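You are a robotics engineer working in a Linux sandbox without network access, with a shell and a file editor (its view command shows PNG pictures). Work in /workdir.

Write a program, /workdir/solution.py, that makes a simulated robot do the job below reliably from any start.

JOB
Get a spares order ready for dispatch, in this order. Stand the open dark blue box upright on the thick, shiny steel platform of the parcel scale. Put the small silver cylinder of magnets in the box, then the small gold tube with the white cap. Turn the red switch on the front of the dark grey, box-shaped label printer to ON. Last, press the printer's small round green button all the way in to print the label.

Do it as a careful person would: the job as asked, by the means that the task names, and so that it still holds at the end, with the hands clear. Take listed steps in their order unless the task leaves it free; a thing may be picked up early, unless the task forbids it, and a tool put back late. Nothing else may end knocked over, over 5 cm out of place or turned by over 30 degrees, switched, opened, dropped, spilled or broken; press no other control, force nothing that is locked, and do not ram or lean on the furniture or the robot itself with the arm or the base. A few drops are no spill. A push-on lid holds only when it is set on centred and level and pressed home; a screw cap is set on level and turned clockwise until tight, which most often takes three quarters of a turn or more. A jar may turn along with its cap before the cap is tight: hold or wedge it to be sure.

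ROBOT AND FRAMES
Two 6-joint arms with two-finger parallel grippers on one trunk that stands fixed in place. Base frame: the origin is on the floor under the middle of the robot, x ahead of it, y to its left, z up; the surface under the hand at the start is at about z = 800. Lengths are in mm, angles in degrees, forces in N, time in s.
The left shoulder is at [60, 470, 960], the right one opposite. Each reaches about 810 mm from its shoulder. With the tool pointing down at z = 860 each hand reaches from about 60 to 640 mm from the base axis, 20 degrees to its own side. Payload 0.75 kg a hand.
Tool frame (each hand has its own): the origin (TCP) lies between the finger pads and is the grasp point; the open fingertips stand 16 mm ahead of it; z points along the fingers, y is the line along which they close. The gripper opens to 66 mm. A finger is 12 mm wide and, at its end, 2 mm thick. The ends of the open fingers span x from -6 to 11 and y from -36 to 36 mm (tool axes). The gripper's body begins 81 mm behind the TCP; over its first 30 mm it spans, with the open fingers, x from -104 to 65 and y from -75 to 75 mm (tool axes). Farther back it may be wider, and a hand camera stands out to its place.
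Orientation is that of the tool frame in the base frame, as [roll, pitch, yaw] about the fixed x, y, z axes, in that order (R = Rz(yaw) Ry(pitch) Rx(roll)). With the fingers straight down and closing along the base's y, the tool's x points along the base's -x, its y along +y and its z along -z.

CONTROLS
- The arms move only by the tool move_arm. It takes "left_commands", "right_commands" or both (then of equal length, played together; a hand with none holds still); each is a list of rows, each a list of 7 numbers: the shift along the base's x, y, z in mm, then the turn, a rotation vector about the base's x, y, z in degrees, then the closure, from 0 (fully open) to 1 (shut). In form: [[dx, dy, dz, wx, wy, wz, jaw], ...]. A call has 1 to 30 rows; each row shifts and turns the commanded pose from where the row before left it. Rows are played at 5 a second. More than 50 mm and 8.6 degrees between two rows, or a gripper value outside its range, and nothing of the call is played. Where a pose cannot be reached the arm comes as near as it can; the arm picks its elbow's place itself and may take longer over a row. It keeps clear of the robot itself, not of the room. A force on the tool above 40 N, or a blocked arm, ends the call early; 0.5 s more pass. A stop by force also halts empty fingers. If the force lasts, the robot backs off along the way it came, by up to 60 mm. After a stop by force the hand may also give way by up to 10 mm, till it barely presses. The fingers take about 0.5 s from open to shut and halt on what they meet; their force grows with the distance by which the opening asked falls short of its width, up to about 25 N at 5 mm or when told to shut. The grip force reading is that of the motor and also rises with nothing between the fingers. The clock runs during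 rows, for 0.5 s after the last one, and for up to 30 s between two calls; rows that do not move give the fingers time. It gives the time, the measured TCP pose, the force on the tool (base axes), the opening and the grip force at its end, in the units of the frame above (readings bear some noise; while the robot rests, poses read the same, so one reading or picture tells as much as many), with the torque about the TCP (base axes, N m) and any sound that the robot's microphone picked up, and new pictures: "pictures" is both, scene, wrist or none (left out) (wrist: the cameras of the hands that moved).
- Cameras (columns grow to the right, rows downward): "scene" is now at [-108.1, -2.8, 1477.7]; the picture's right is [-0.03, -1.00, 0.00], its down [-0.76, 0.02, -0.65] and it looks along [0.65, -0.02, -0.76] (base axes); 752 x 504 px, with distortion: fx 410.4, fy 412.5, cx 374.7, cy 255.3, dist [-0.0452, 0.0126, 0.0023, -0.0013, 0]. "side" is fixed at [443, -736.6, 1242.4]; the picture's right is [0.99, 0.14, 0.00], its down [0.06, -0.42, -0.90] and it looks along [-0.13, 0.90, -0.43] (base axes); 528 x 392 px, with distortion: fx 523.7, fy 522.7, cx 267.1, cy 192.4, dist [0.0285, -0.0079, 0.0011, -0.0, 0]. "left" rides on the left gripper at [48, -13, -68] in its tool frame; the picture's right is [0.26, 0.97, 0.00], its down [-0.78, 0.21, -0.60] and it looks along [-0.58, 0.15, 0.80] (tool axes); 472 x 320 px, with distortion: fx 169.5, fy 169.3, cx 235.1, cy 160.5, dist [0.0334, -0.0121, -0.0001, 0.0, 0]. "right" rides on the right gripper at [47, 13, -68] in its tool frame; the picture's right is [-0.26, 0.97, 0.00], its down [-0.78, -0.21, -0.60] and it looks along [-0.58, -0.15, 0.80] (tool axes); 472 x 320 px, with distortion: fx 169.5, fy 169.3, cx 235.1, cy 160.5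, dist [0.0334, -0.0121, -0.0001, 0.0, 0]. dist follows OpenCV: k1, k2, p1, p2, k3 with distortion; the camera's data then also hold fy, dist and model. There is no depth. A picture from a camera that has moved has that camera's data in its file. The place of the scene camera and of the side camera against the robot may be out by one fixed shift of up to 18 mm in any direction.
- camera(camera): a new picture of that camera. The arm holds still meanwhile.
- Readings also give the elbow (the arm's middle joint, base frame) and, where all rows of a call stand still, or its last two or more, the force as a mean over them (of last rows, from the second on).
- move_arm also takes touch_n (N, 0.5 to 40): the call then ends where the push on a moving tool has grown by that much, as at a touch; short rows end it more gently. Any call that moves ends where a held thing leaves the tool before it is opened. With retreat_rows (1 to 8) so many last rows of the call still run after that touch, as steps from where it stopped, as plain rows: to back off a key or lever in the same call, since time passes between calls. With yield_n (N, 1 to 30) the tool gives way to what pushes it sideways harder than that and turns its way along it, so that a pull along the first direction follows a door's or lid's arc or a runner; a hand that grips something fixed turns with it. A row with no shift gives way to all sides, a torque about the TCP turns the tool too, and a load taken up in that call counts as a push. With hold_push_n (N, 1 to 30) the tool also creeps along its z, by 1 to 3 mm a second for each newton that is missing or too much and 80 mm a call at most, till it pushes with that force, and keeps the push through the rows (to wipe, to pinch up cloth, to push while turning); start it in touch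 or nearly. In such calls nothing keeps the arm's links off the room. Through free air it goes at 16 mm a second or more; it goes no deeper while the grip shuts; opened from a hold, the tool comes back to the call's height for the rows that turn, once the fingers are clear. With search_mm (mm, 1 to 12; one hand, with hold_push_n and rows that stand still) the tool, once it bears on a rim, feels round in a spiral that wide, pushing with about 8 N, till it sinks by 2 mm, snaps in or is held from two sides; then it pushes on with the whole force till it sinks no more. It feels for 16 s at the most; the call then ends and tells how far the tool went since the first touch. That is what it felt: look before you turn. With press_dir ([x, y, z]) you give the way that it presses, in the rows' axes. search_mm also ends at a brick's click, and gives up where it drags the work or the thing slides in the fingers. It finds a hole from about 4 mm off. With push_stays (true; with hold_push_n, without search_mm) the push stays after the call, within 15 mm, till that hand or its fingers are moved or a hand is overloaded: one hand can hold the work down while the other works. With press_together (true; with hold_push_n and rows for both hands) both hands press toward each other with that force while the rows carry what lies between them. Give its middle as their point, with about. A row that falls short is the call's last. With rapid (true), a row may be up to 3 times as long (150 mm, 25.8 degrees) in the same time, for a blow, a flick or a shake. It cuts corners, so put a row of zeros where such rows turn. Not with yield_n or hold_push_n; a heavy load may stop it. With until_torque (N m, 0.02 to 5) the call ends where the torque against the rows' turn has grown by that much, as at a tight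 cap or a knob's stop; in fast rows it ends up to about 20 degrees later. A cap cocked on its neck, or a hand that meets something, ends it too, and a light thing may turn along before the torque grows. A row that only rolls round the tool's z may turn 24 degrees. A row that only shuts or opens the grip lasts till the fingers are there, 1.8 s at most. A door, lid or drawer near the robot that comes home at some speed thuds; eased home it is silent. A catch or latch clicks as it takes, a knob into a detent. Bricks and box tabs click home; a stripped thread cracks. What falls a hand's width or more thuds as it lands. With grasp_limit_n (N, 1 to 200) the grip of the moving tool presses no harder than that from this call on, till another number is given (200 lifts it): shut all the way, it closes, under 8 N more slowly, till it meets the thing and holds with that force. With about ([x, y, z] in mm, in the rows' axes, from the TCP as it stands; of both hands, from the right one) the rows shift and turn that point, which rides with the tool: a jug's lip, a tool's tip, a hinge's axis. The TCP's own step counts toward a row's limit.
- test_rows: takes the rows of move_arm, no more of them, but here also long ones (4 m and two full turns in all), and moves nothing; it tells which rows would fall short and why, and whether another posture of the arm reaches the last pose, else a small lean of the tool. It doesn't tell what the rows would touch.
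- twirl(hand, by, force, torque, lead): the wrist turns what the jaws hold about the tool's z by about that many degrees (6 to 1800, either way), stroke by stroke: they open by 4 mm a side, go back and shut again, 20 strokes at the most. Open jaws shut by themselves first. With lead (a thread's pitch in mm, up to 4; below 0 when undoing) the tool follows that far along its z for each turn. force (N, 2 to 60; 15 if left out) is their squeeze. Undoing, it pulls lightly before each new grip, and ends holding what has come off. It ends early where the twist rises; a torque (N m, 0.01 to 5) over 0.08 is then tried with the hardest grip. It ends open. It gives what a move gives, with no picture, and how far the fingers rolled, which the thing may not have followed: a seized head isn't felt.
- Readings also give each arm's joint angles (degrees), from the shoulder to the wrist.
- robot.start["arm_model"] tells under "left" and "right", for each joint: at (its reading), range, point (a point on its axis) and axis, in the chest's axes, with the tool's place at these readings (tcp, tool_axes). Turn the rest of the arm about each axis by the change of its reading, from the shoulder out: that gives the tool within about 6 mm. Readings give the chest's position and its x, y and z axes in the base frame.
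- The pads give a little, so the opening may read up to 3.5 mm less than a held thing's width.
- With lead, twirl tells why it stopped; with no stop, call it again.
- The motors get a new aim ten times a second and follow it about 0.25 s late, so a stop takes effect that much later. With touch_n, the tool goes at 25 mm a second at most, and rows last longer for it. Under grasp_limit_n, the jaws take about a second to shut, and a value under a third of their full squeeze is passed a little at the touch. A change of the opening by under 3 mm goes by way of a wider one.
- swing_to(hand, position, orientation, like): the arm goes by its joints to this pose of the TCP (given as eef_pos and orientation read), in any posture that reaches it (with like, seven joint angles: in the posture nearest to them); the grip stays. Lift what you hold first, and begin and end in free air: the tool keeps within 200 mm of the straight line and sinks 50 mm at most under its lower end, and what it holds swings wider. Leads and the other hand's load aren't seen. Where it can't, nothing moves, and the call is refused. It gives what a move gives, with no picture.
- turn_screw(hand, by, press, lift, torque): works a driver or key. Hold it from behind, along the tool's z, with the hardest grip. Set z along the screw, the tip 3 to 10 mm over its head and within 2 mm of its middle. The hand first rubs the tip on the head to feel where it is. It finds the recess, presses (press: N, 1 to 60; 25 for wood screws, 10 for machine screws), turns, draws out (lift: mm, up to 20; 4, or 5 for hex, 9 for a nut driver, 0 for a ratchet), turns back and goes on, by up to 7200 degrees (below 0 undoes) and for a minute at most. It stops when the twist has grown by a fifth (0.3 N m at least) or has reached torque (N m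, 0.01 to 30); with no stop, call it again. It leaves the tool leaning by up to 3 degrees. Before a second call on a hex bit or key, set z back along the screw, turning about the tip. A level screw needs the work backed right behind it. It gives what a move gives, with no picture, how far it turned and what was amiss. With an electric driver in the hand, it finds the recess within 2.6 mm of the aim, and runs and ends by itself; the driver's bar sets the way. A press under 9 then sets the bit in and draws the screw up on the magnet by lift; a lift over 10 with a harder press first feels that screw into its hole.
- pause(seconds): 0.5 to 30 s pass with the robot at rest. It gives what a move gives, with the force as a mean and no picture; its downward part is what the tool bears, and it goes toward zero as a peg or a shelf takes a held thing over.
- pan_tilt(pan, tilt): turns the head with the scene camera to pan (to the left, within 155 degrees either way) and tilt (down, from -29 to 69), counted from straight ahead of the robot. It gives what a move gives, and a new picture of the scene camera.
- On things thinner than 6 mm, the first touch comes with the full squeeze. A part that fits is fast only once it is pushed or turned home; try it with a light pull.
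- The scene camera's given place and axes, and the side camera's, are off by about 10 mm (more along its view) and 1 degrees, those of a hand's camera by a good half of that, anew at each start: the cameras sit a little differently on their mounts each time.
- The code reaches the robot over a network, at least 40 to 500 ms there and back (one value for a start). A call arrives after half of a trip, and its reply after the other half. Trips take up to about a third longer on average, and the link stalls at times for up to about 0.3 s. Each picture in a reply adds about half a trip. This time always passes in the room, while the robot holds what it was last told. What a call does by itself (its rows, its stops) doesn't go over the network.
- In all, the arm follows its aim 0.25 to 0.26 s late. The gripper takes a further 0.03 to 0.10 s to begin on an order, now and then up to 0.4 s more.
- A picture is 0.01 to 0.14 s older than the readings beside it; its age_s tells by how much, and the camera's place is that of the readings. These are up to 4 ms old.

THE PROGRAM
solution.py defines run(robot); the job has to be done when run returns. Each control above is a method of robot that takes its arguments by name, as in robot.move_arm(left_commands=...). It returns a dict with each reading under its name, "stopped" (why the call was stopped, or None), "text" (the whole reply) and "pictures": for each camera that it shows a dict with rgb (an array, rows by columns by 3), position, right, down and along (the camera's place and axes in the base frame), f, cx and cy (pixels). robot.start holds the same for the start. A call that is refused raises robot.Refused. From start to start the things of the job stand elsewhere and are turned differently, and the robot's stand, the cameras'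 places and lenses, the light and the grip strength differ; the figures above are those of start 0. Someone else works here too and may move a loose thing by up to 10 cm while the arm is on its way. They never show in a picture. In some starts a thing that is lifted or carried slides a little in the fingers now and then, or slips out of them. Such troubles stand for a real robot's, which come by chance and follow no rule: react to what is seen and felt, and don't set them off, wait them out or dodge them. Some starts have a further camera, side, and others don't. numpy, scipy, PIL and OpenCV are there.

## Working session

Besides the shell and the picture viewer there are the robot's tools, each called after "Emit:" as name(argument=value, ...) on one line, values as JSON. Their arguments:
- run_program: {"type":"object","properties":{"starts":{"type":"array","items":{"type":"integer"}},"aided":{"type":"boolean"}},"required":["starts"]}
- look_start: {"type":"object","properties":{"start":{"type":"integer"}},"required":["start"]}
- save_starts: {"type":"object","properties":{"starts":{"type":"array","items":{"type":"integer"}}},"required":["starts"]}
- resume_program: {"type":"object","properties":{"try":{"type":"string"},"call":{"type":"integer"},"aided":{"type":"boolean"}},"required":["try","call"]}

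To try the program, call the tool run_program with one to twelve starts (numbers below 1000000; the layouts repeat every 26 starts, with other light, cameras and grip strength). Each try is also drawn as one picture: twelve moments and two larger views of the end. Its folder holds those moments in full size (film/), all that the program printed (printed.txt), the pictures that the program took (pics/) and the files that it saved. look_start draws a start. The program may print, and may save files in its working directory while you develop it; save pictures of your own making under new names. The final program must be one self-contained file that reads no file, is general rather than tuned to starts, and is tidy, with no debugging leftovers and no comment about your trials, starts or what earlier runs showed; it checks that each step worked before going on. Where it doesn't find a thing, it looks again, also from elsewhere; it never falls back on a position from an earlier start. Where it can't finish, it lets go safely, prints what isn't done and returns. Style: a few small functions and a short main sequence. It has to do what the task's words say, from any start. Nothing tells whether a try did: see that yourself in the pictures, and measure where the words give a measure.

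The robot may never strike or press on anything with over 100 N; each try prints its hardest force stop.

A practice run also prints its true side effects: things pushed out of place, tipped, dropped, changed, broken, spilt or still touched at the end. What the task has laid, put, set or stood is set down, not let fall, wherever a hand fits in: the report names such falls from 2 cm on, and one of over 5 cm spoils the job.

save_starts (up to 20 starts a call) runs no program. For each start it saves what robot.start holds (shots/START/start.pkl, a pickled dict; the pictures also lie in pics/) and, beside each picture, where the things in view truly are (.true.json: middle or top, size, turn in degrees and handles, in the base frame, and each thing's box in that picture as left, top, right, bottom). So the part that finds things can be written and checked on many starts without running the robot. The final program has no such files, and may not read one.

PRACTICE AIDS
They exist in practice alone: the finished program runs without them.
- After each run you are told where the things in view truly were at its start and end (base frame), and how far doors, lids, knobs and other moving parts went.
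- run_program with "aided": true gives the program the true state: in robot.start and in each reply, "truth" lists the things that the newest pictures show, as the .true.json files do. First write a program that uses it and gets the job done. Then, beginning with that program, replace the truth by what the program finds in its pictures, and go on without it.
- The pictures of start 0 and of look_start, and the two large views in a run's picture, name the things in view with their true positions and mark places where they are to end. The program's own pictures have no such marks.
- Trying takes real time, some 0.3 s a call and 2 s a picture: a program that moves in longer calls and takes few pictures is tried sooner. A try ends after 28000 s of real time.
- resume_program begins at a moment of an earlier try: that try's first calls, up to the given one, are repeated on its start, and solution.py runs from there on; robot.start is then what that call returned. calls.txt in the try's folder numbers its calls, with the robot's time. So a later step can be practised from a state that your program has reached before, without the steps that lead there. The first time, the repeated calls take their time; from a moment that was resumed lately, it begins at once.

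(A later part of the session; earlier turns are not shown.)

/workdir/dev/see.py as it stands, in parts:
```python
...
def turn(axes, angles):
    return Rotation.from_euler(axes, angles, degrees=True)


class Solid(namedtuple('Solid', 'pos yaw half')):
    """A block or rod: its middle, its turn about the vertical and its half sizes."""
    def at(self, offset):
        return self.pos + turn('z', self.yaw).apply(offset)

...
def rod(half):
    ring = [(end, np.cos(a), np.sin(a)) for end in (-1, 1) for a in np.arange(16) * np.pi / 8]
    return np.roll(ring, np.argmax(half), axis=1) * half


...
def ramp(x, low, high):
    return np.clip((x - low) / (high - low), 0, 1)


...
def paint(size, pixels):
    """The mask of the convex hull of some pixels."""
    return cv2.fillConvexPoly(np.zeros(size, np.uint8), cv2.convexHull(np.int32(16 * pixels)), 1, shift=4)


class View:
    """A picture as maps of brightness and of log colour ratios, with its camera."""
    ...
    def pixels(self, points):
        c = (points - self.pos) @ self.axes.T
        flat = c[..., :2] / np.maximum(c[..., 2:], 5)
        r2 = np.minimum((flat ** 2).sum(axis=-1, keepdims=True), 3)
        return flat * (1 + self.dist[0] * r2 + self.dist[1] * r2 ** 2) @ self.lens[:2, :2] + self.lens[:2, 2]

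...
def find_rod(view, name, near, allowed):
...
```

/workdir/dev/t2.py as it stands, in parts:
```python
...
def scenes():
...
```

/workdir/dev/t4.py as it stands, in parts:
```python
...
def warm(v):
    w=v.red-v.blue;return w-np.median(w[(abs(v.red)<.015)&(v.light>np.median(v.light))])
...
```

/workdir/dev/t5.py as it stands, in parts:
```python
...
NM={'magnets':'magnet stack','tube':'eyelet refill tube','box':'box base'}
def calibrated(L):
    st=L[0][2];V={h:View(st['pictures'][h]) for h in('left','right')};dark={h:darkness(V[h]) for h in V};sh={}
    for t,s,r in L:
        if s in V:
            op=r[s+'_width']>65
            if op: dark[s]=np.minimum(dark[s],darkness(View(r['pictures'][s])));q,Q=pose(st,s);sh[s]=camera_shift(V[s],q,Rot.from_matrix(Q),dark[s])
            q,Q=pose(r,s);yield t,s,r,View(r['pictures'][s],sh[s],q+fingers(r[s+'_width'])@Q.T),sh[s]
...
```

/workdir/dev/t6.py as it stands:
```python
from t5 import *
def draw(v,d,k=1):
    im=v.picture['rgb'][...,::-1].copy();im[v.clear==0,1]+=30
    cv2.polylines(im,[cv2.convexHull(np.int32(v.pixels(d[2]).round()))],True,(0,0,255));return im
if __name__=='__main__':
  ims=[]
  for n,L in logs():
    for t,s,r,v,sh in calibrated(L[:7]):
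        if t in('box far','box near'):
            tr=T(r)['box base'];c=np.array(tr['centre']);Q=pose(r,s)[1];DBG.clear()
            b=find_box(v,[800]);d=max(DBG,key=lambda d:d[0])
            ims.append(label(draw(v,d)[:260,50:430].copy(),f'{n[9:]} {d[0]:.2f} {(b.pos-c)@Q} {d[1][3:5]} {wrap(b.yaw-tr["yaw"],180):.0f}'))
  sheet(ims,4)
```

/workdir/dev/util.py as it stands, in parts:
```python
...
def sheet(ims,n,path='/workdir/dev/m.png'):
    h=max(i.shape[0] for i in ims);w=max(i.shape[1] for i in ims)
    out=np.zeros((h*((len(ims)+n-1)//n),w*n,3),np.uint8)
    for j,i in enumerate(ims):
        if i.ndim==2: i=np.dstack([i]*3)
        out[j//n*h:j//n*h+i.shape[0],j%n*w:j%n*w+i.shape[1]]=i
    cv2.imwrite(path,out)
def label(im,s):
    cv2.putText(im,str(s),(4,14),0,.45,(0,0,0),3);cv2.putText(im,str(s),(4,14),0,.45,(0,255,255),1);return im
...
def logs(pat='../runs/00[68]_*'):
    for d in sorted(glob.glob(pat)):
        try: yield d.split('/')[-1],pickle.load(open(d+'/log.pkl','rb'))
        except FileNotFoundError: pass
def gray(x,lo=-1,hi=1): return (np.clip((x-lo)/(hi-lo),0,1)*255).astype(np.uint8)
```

View /workdir/dev/m.png

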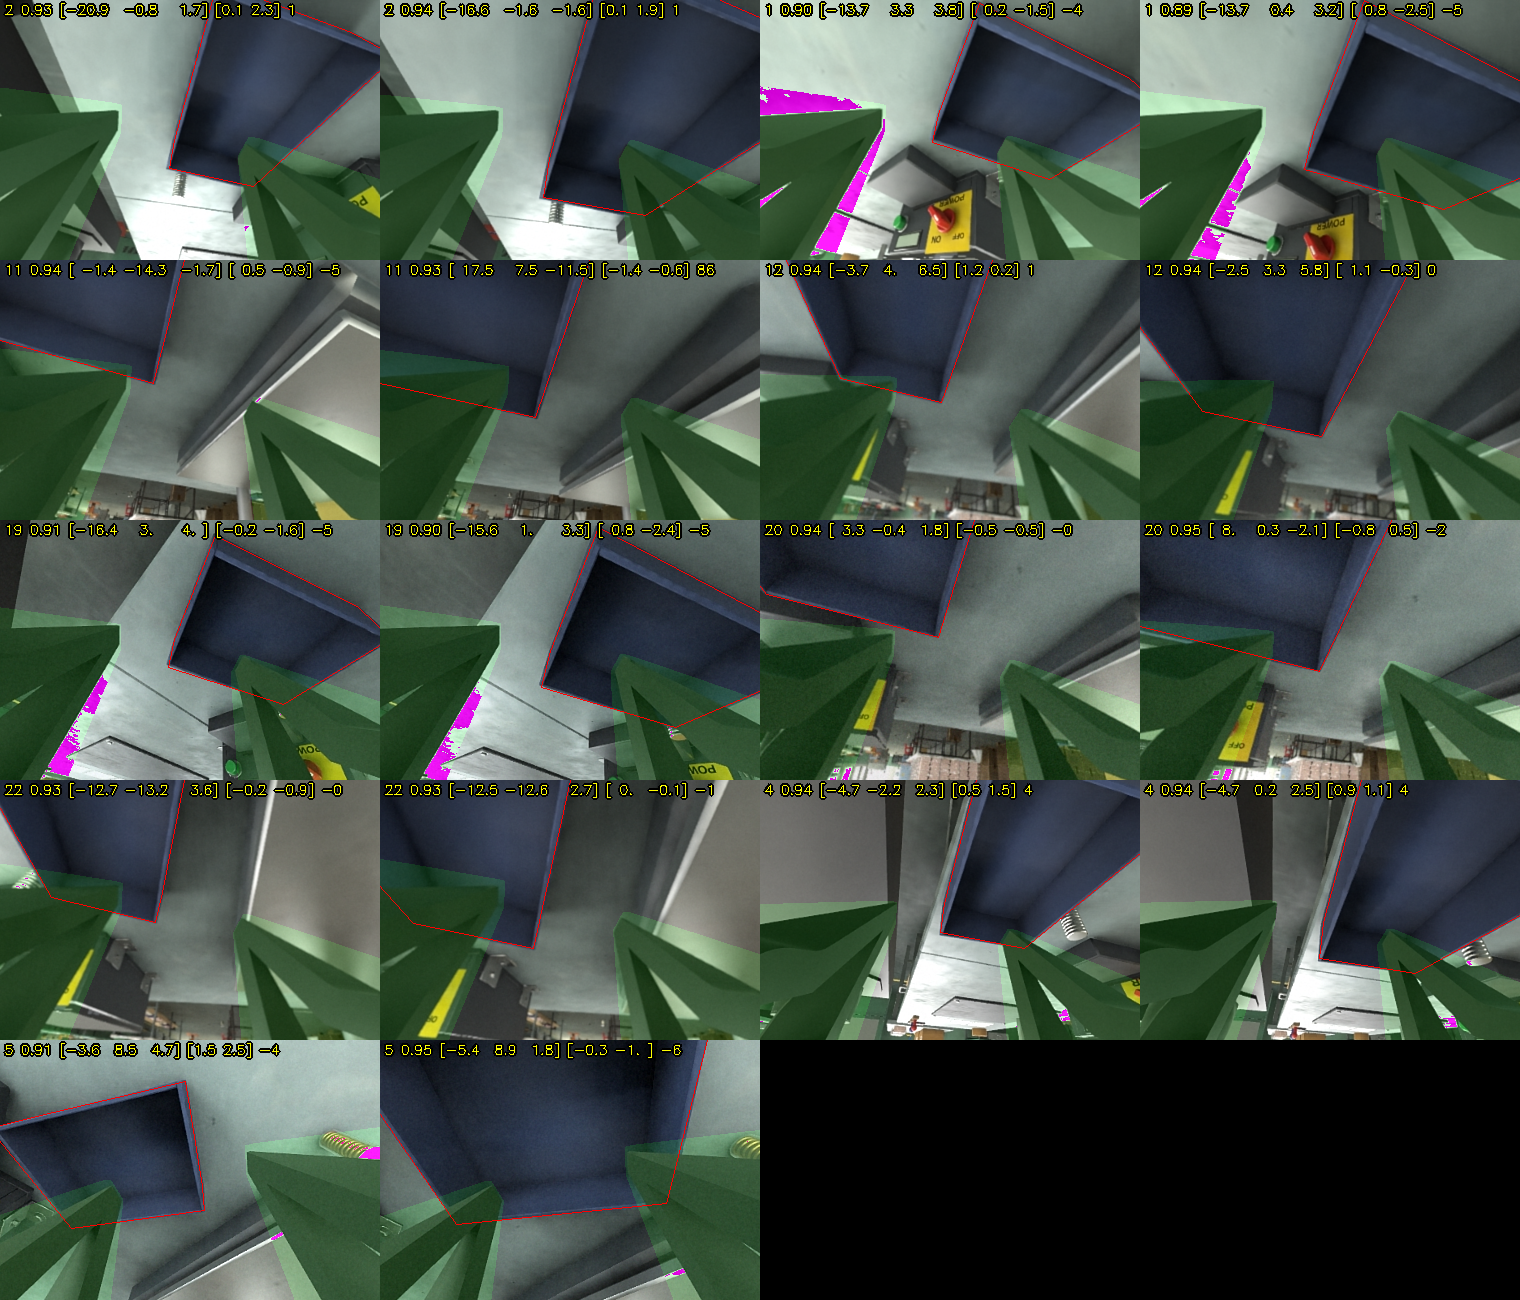

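```bash
cd /workdir/dev; cat > t7.py <<'E'
from t6 import *
ims=[]
for n,L in logs('../runs/008_*'):
    for t,s,r in L:
        if s=='scene':
            v=View(r['pictures']['scene']);c=np.array(T(r)['label printer power switch']['pivot']);sw=T(r);break
    o=n[9:]
    for t,s,r,v,sh in calibrated(L):
        if t in('panel','switch far','switch near','switch after','button far'):
            cue=cv2.morphologyEx(ramp(v.warm,.3,.7)*ramp(v.red,-.1,0),cv2.MORPH_CLOSE,np.ones((9,9)));DBG.clear()
            q,b=fit(v,cue,block,Solid(c,0,(0,42,42)),(25,25,25,4,4,4));d=DBG[-1]
            im=draw(v,d);R=turn('xyz',d[1][3:])
            for p in([-17,-122,-15],[-26,0,0]): cv2.circle(im,np.int32(v.pixels(b.pos+R.apply(p)).round()),2,(255,0,255),-1)
            if len(ims)<20 and t!='button far': ims.append(label(im[:280,30:410].copy(),f'{n[9:]} {q:.2f} {d[1]}'))
sheet(ims[:16],4)
E
python t7.py
```

```text
(no output)
```

View /workdir/dev/m.png

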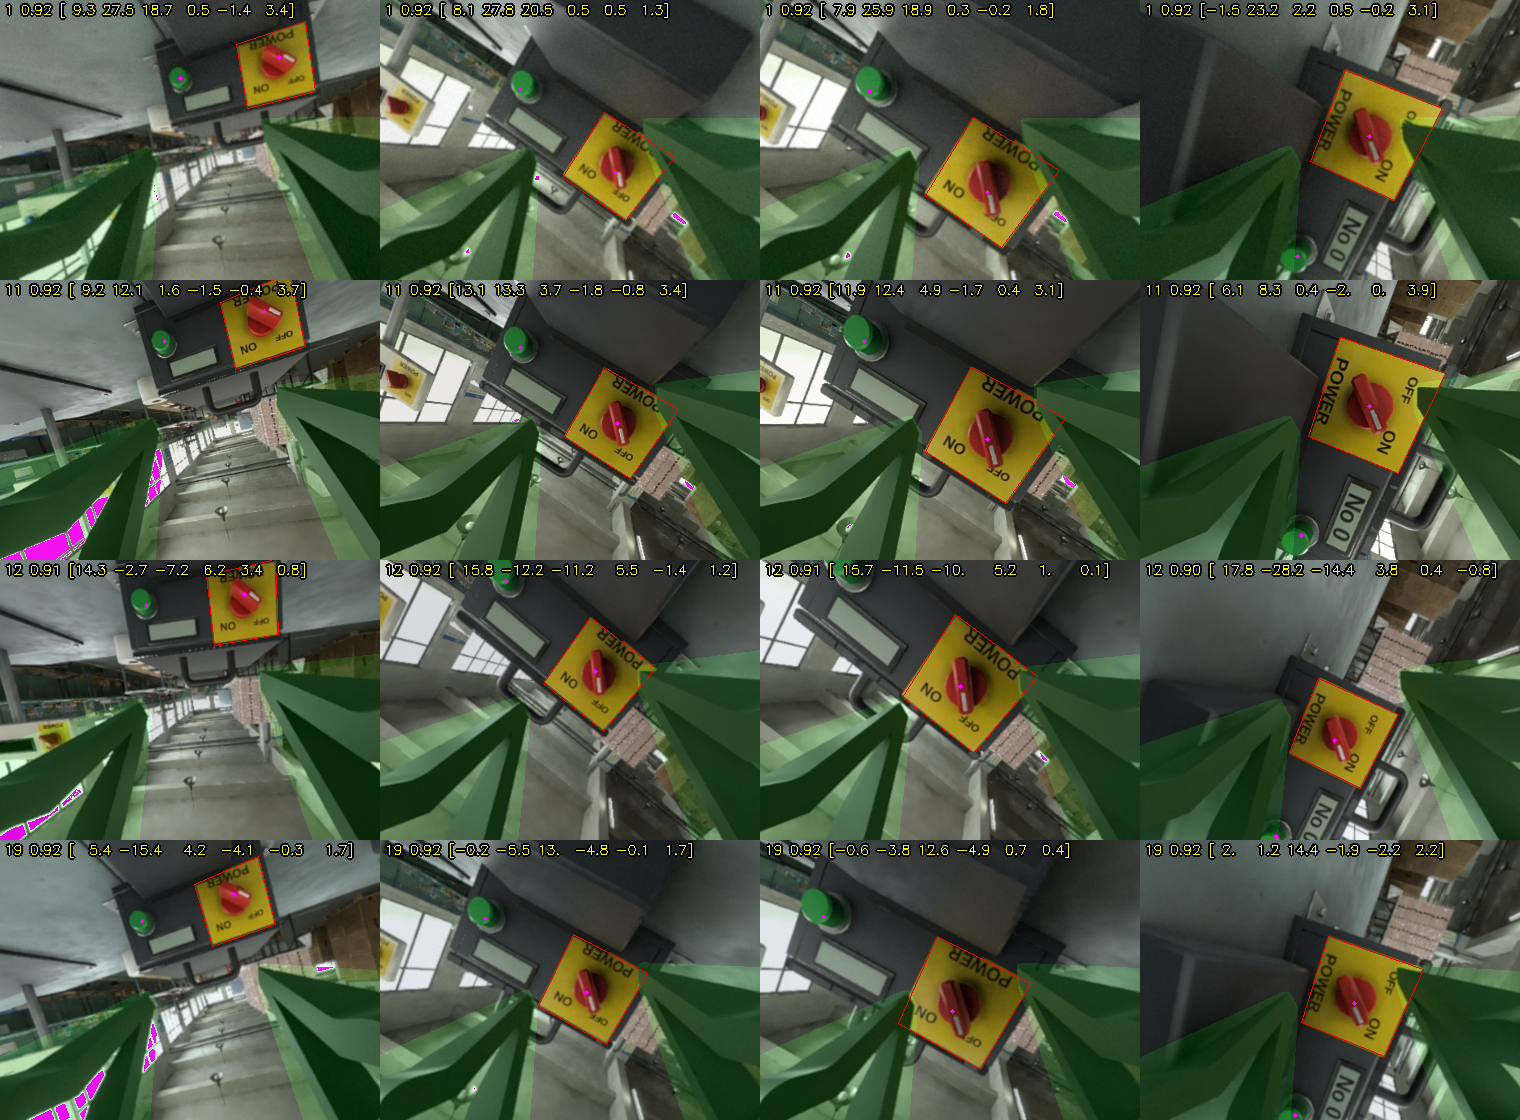

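```bash
cd /workdir/dev; cat > t8.py <<'E'
from t6 import *
ims=[]
for n,L in logs('../runs/008_start1[29]'):
    for t,s,r,v,sh in list(calibrated(L))[::-1]:
        if t in('tube after','tube over') or (t=='magnets after' and s=='left'):
            ims.append(np.vstack([v.picture['rgb'][:200,60:410,::-1],np.dstack([gray(v.warm,-.4,.2)[:200,60:410]]*3)]))
    v=View(L[-1][2]['pictures']['scene']);c=v.pixels(np.array(T(L[-1][2])['box base']['centre']))
    f=lambda im:cv2.resize(cv2.getRectSubPix(im,(116,66),tuple(c)),None,fx=3,fy=3)
    ims.append(np.vstack([f(v.picture['rgb'][...,::-1].copy()),np.dstack([f(gray(v.warm,-.4,.2))]*3)]))
sheet(ims,4)
E
python t8.py
```

```text
(no output)
```

View /workdir/dev/m.png

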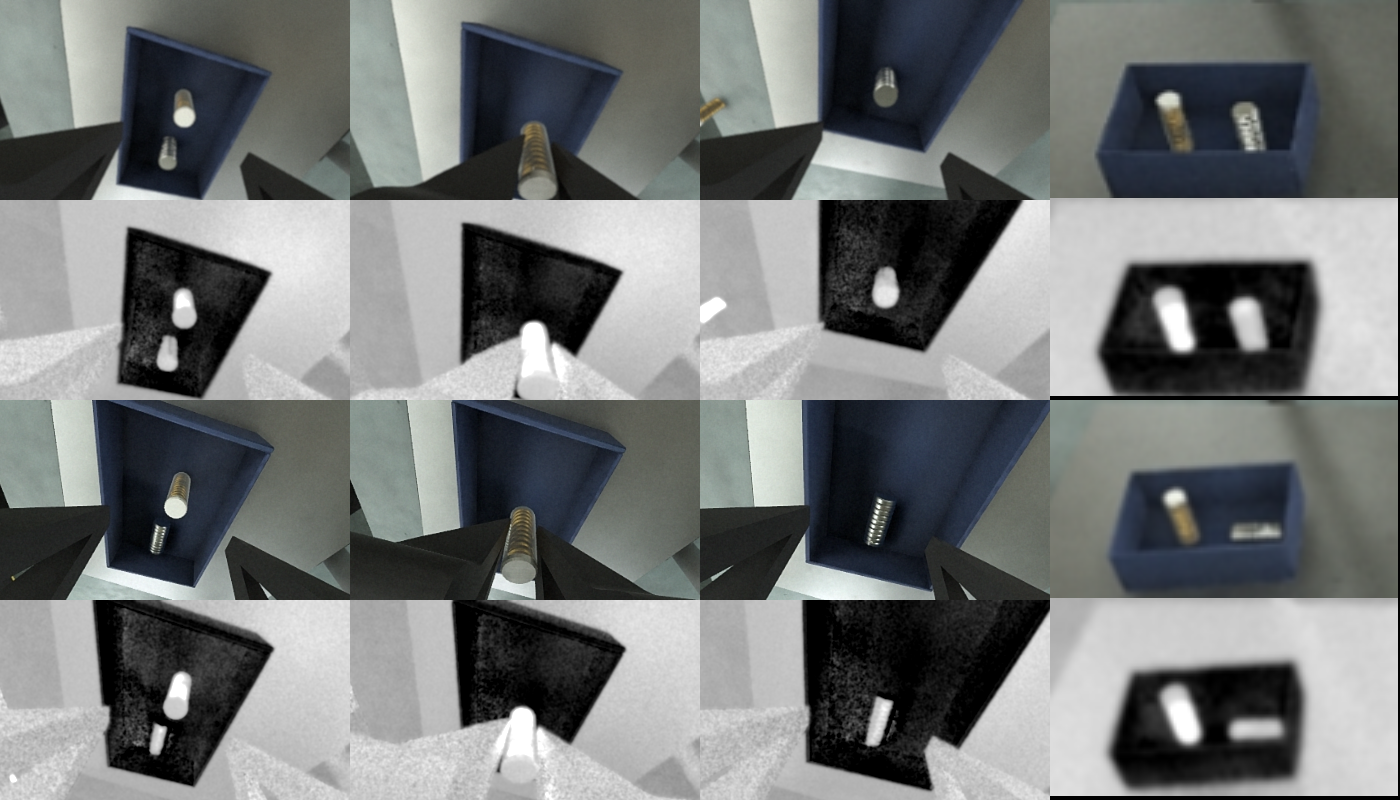

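```bash
cd /workdir; cat runs/008_*/out.txt | grep STOP | sed 's/.*\] [-0-9.]* //' | sed 's/[0-9.]\+/N/g' | sort | uniq -c; grep -h -E "down at" runs/008_*/out.txt | tr -d '\n' | sed 's/down at//g; s/  */ /g'; echo; grep -E "TURN|PRESS|extra|swing" runs/008_start11/out.txt | cut -c1-200; grep -h "grip 0" runs/008_start1/out.txt; head -c 900 runs/008_start11/calls.txt
```

```text
     17 stopped in row N (left hand): the force on the tool changed by as much as was asked; the commanded pose now lies on the row's line, as far along as the tool got
      1 stopped in row N (left hand): the held thing left the tool; the commanded pose is now the measured one
      9 stopped in row N (right hand): the force on the tool changed by as much as was asked; the commanded pose now lies on the row's line, as far along as the tool got
      1 stopped in row N (right hand): the force on the tool passed its limit at N N (the readings are from after the stop); the commanded pose is now the measured one
      1 stopped in row N (right hand): the held thing left the tool; the commanded pose is now the measured one
      3 stopped in row N (right hand): the torque grew by the amount asked; the commanded pose is now the measured one
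 [ 3.1 -0.8 1.8] [ 1.4 -1. -2. ] [-0.9 -2. -0.9] [ 0.7 -0.8 -1.2] [-0.6 0. -1.8] [ 2.2 -1.9 -1.6] [-1.1 0. -1.8] [ 0.5 -0.2 -0.5] [4.1 3.4 5.3] [-2.1 -0.1 2.2] [-0.6 -0.6 1.4] [ 0.5 -1.6 2.6] [ 1.5 2. -2.3] [ 1.4 -1. -7. ] [ 4.2 -0.8 -2.5] [ 4.1 -1.9 3. ] [-1.4 -0.5 -0.4] [ 2.2 -3.1 -4.2] [-0.7 -0.1 1.4] [ 0.2 -1.6 6.6] [ 1.1 -0.1 -0.8] [-0.3 0.7 -3. ] [-1. 0.4 -1.2] [ 1.7 -3. -2. ] [-0.7 1.6 -1.8] [ 1.1 -2.1 -2.1] [ 0.3 0.1 -0.8] [ 0.3 1.6 -4.3] [-0.1 1.5 2.9] [ 1. -1.1 -2.2] [ 3.5 -1.6 -4.4]
swing [ 0.4 -0.2 -0.3] [ 48.8  -8.7   0.  135.8  94.7 -40.5 -66.2]
TURN [-14.6  11.2  -7.1] [70.8  0.9  0.4] [0.5 7.1 0.3] [-0.06, 0.32, 0.3] 10.1
TURN [-15.1  11.4  -6.9] [76.4  1.4  0.5] [ 5.8 10.2 -0.2] [-0.12, 0.13, 0.34] 10.0 [77.8]
TURN [-15.6  12.   -6.5] [82.8  1.6  0.2] [ 7.2 10.6  0.1] [-0.14, 0.47, 0.29] 10.1 [84.4]
   extra {'heard': 'click'}
TURN [-15.8  12.5  -6.2] [88.3  1.7  0.2] [ 6.4 10.9  0.3] [-0.3, 0.44, 0.27] 10.0 [90.0]
TURN [-16.   11.8  -6.6] [93.6  1.5  0.4] [ 4.8 11.   1.6] [-0.76, 0.52, 0.1] 10.8 [90.0]
TURN [-16.1  11.5  -7. ] [99.3  1.6  0.5] [0.1 7.8 3.9] [-0.85, 0.58, 0.07] 12.0 [90.0]
   extra {'right hand out of reach, approached as far as the arm can': "row 1 (row 1: the arm can't take that pose from this posture; short by 0.0 mm and 3.0 degrees)"}
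   extra {'heard': 'click'}
PRESS [-9.2  2.3  7.3] [-3.9  0.9  2.4] [5.0]
swing [ 0.   1.2 -8.7] [ 12.2 -24.2   0.  115.6   0.1  90.4  11.8]
left grip 0 2.4 21.7 [ 7.5 -6.9  6.8] [468.   -0.3 829. ]
left grip 0 16.3 21.4 [-0.6  2.1  5.4] [370.3  12.6 824.3]
left grip 0 14.4 21.0 [-0.5  0.   7.3] [348.5 128.2 837.5]
right grip 0 8.2 20.2 [-11.  -14.4   2.9] [ 567.1 -113.2  869.7]
right grip 0 0.0 16.4 [-8.4 -5.2  5.4] [ 549.2 -238.7  868.8]
1 3.2 s move_arm
2 3.4 s camera
3 5.2 s move_arm
4 5.5 s camera
5 6.9 s pan_tilt
6 7.2 s camera
7 11.1 s move_arm
8 11.2 s camera
9 12.5 s move_arm
10 12.7 s camera
11 14.1 s move_arm
12 15.8 s move_arm
13 16.7 s move_arm
14 16.9 s camera
15 18.3 s move_arm
16 20.3 s move_arm
17 20.5 s camera
18 24.7 s move_arm
19 25.6 s move_arm
20 26.5 s move_arm
21 26.7 s camera
22 27.9 s move_arm
23 28.9 s move_arm
24 31.4 s move_arm
25 32.7 s move_arm
26 34.8 s move_arm
27 36.1 s move_arm
28 36.3 s camera
29 38.8 s move_arm
30 39.0 s camera
31 39.3 s camera
32 42.2 s move_arm
33 42.4 s camera
34 43.6 s move_arm
35 44.5 s move_arm
36 44.7 s camera
37 46.1 s move_arm
38 47.9 s move_arm
39 48.8 s move_arm
40 48.9 s camera
41 50.4 s move_arm
42 52.1 s move_arm
43 52.3 s camera
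44 54.1 s move_arm
45 55.1 s move_arm
46 55.3 s camera
47 57.1 s move_arm
48 58.0 s move_arm
49 60.5 s move_arm
50 61.9 s move_a
```

```bash
cd /workdir/dev; cat > t9.py <<'E'
from t6 import *
import see
see.RZ=.3
def stats(v,b):
    m=paint(v.light.shape,v.pixels(b.at(rod(b.half))))>0
    return np.r_[np.percentile(v.warm[m],[70,80,90]),np.percentile(v.light[m],80)/np.median(v.light[v.light>80])]*100
S={'magnets':[],'tube':[]};W={'magnets':[],'tube':[]}
for n,p,t in scenes():
    v=View(p)
    for name in S:
        if NM[name] not in t: continue
        c=np.array(t[NM[name]]['centre']);F=sorted(find_rod(v,name,np.array([350,0,820.]),lambda p:norm(p-c)<45),key=lambda f:-f[0])
        if F and F[0][0]>.3: S[name].append(np.r_[F[0][0]*100,F[0][1].half[0],100*(F[0][0]-max(f[0] for f in F if f[1].half!=F[0][1].half)),stats(v,F[0][1])])
for n,L in logs():
    for t,s,r,v,sh in calibrated(L):
        name=t.split()[0]
        if name in S and t.split()[-1] in('far','near'):
            c=np.array(T(r)[NM[name]]['centre']);F=sorted(find_rod(v,name,c,lambda p:norm(p-c)<60),key=lambda f:-f[0])
            W[name].append(np.r_[F[0][0]*100,F[0][1].half[0],100*(F[0][0]-max(f[0] for f in F if f[1].half!=F[0][1].half)),stats(v,F[0][1])])
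for D in S,W:
    for k in D: print(k,len(D[k]));print(np.percentile(D[k],[0,10,50,90,100],axis=0).T.round())
E
python t9.py
```

```text
magnets 49
[[ 45.  51.  60.  70.  72.]
 [  9.   9.   9.   9.   9.]
 [  1.   1.   6.  12.  16.]
 [  7.   8.   9.  10.  11.]
 [  7.   8.  10.  12.  14.]
 [  9.  10.  12.  15.  18.]
 [122. 127. 148. 165. 198.]]
tube 49
[[ 68.  70.  74.  78.  80.]
 [  8.   8.   8.   8.  25.]
 [  2.   3.   8.  14.  17.]
 [ 31.  32.  36.  40.  44.]
 [ 39.  42.  46.  52.  55.]
 [ 50.  53.  57.  63.  66.]
 [138. 144. 157. 177. 193.]]
magnets 36
[[ 70.  70.  78.  84.  85.]
 [  9.   9.   9.   9.  20.]
 [  8.  11.  18.  26.  29.]
 [ 12.  13.  16.  19.  22.]
 [ 15.  16.  17.  20.  23.]
 [ 16.  17.  18.  22.  25.]
 [ 86.  93. 103. 115. 128.]]
tube 18
[[ 53.  61.  84.  88.  88.]
 [  8.   8.   8.   8.   8.]
 [ 14.  16.  20.  25.  26.]
 [ 12.  14.  23.  40.  45.]
 [ 20.  25.  40.  54.  59.]
 [ 35.  41.  52.  62.  65.]
 [145. 153. 164. 184. 188.]]
```

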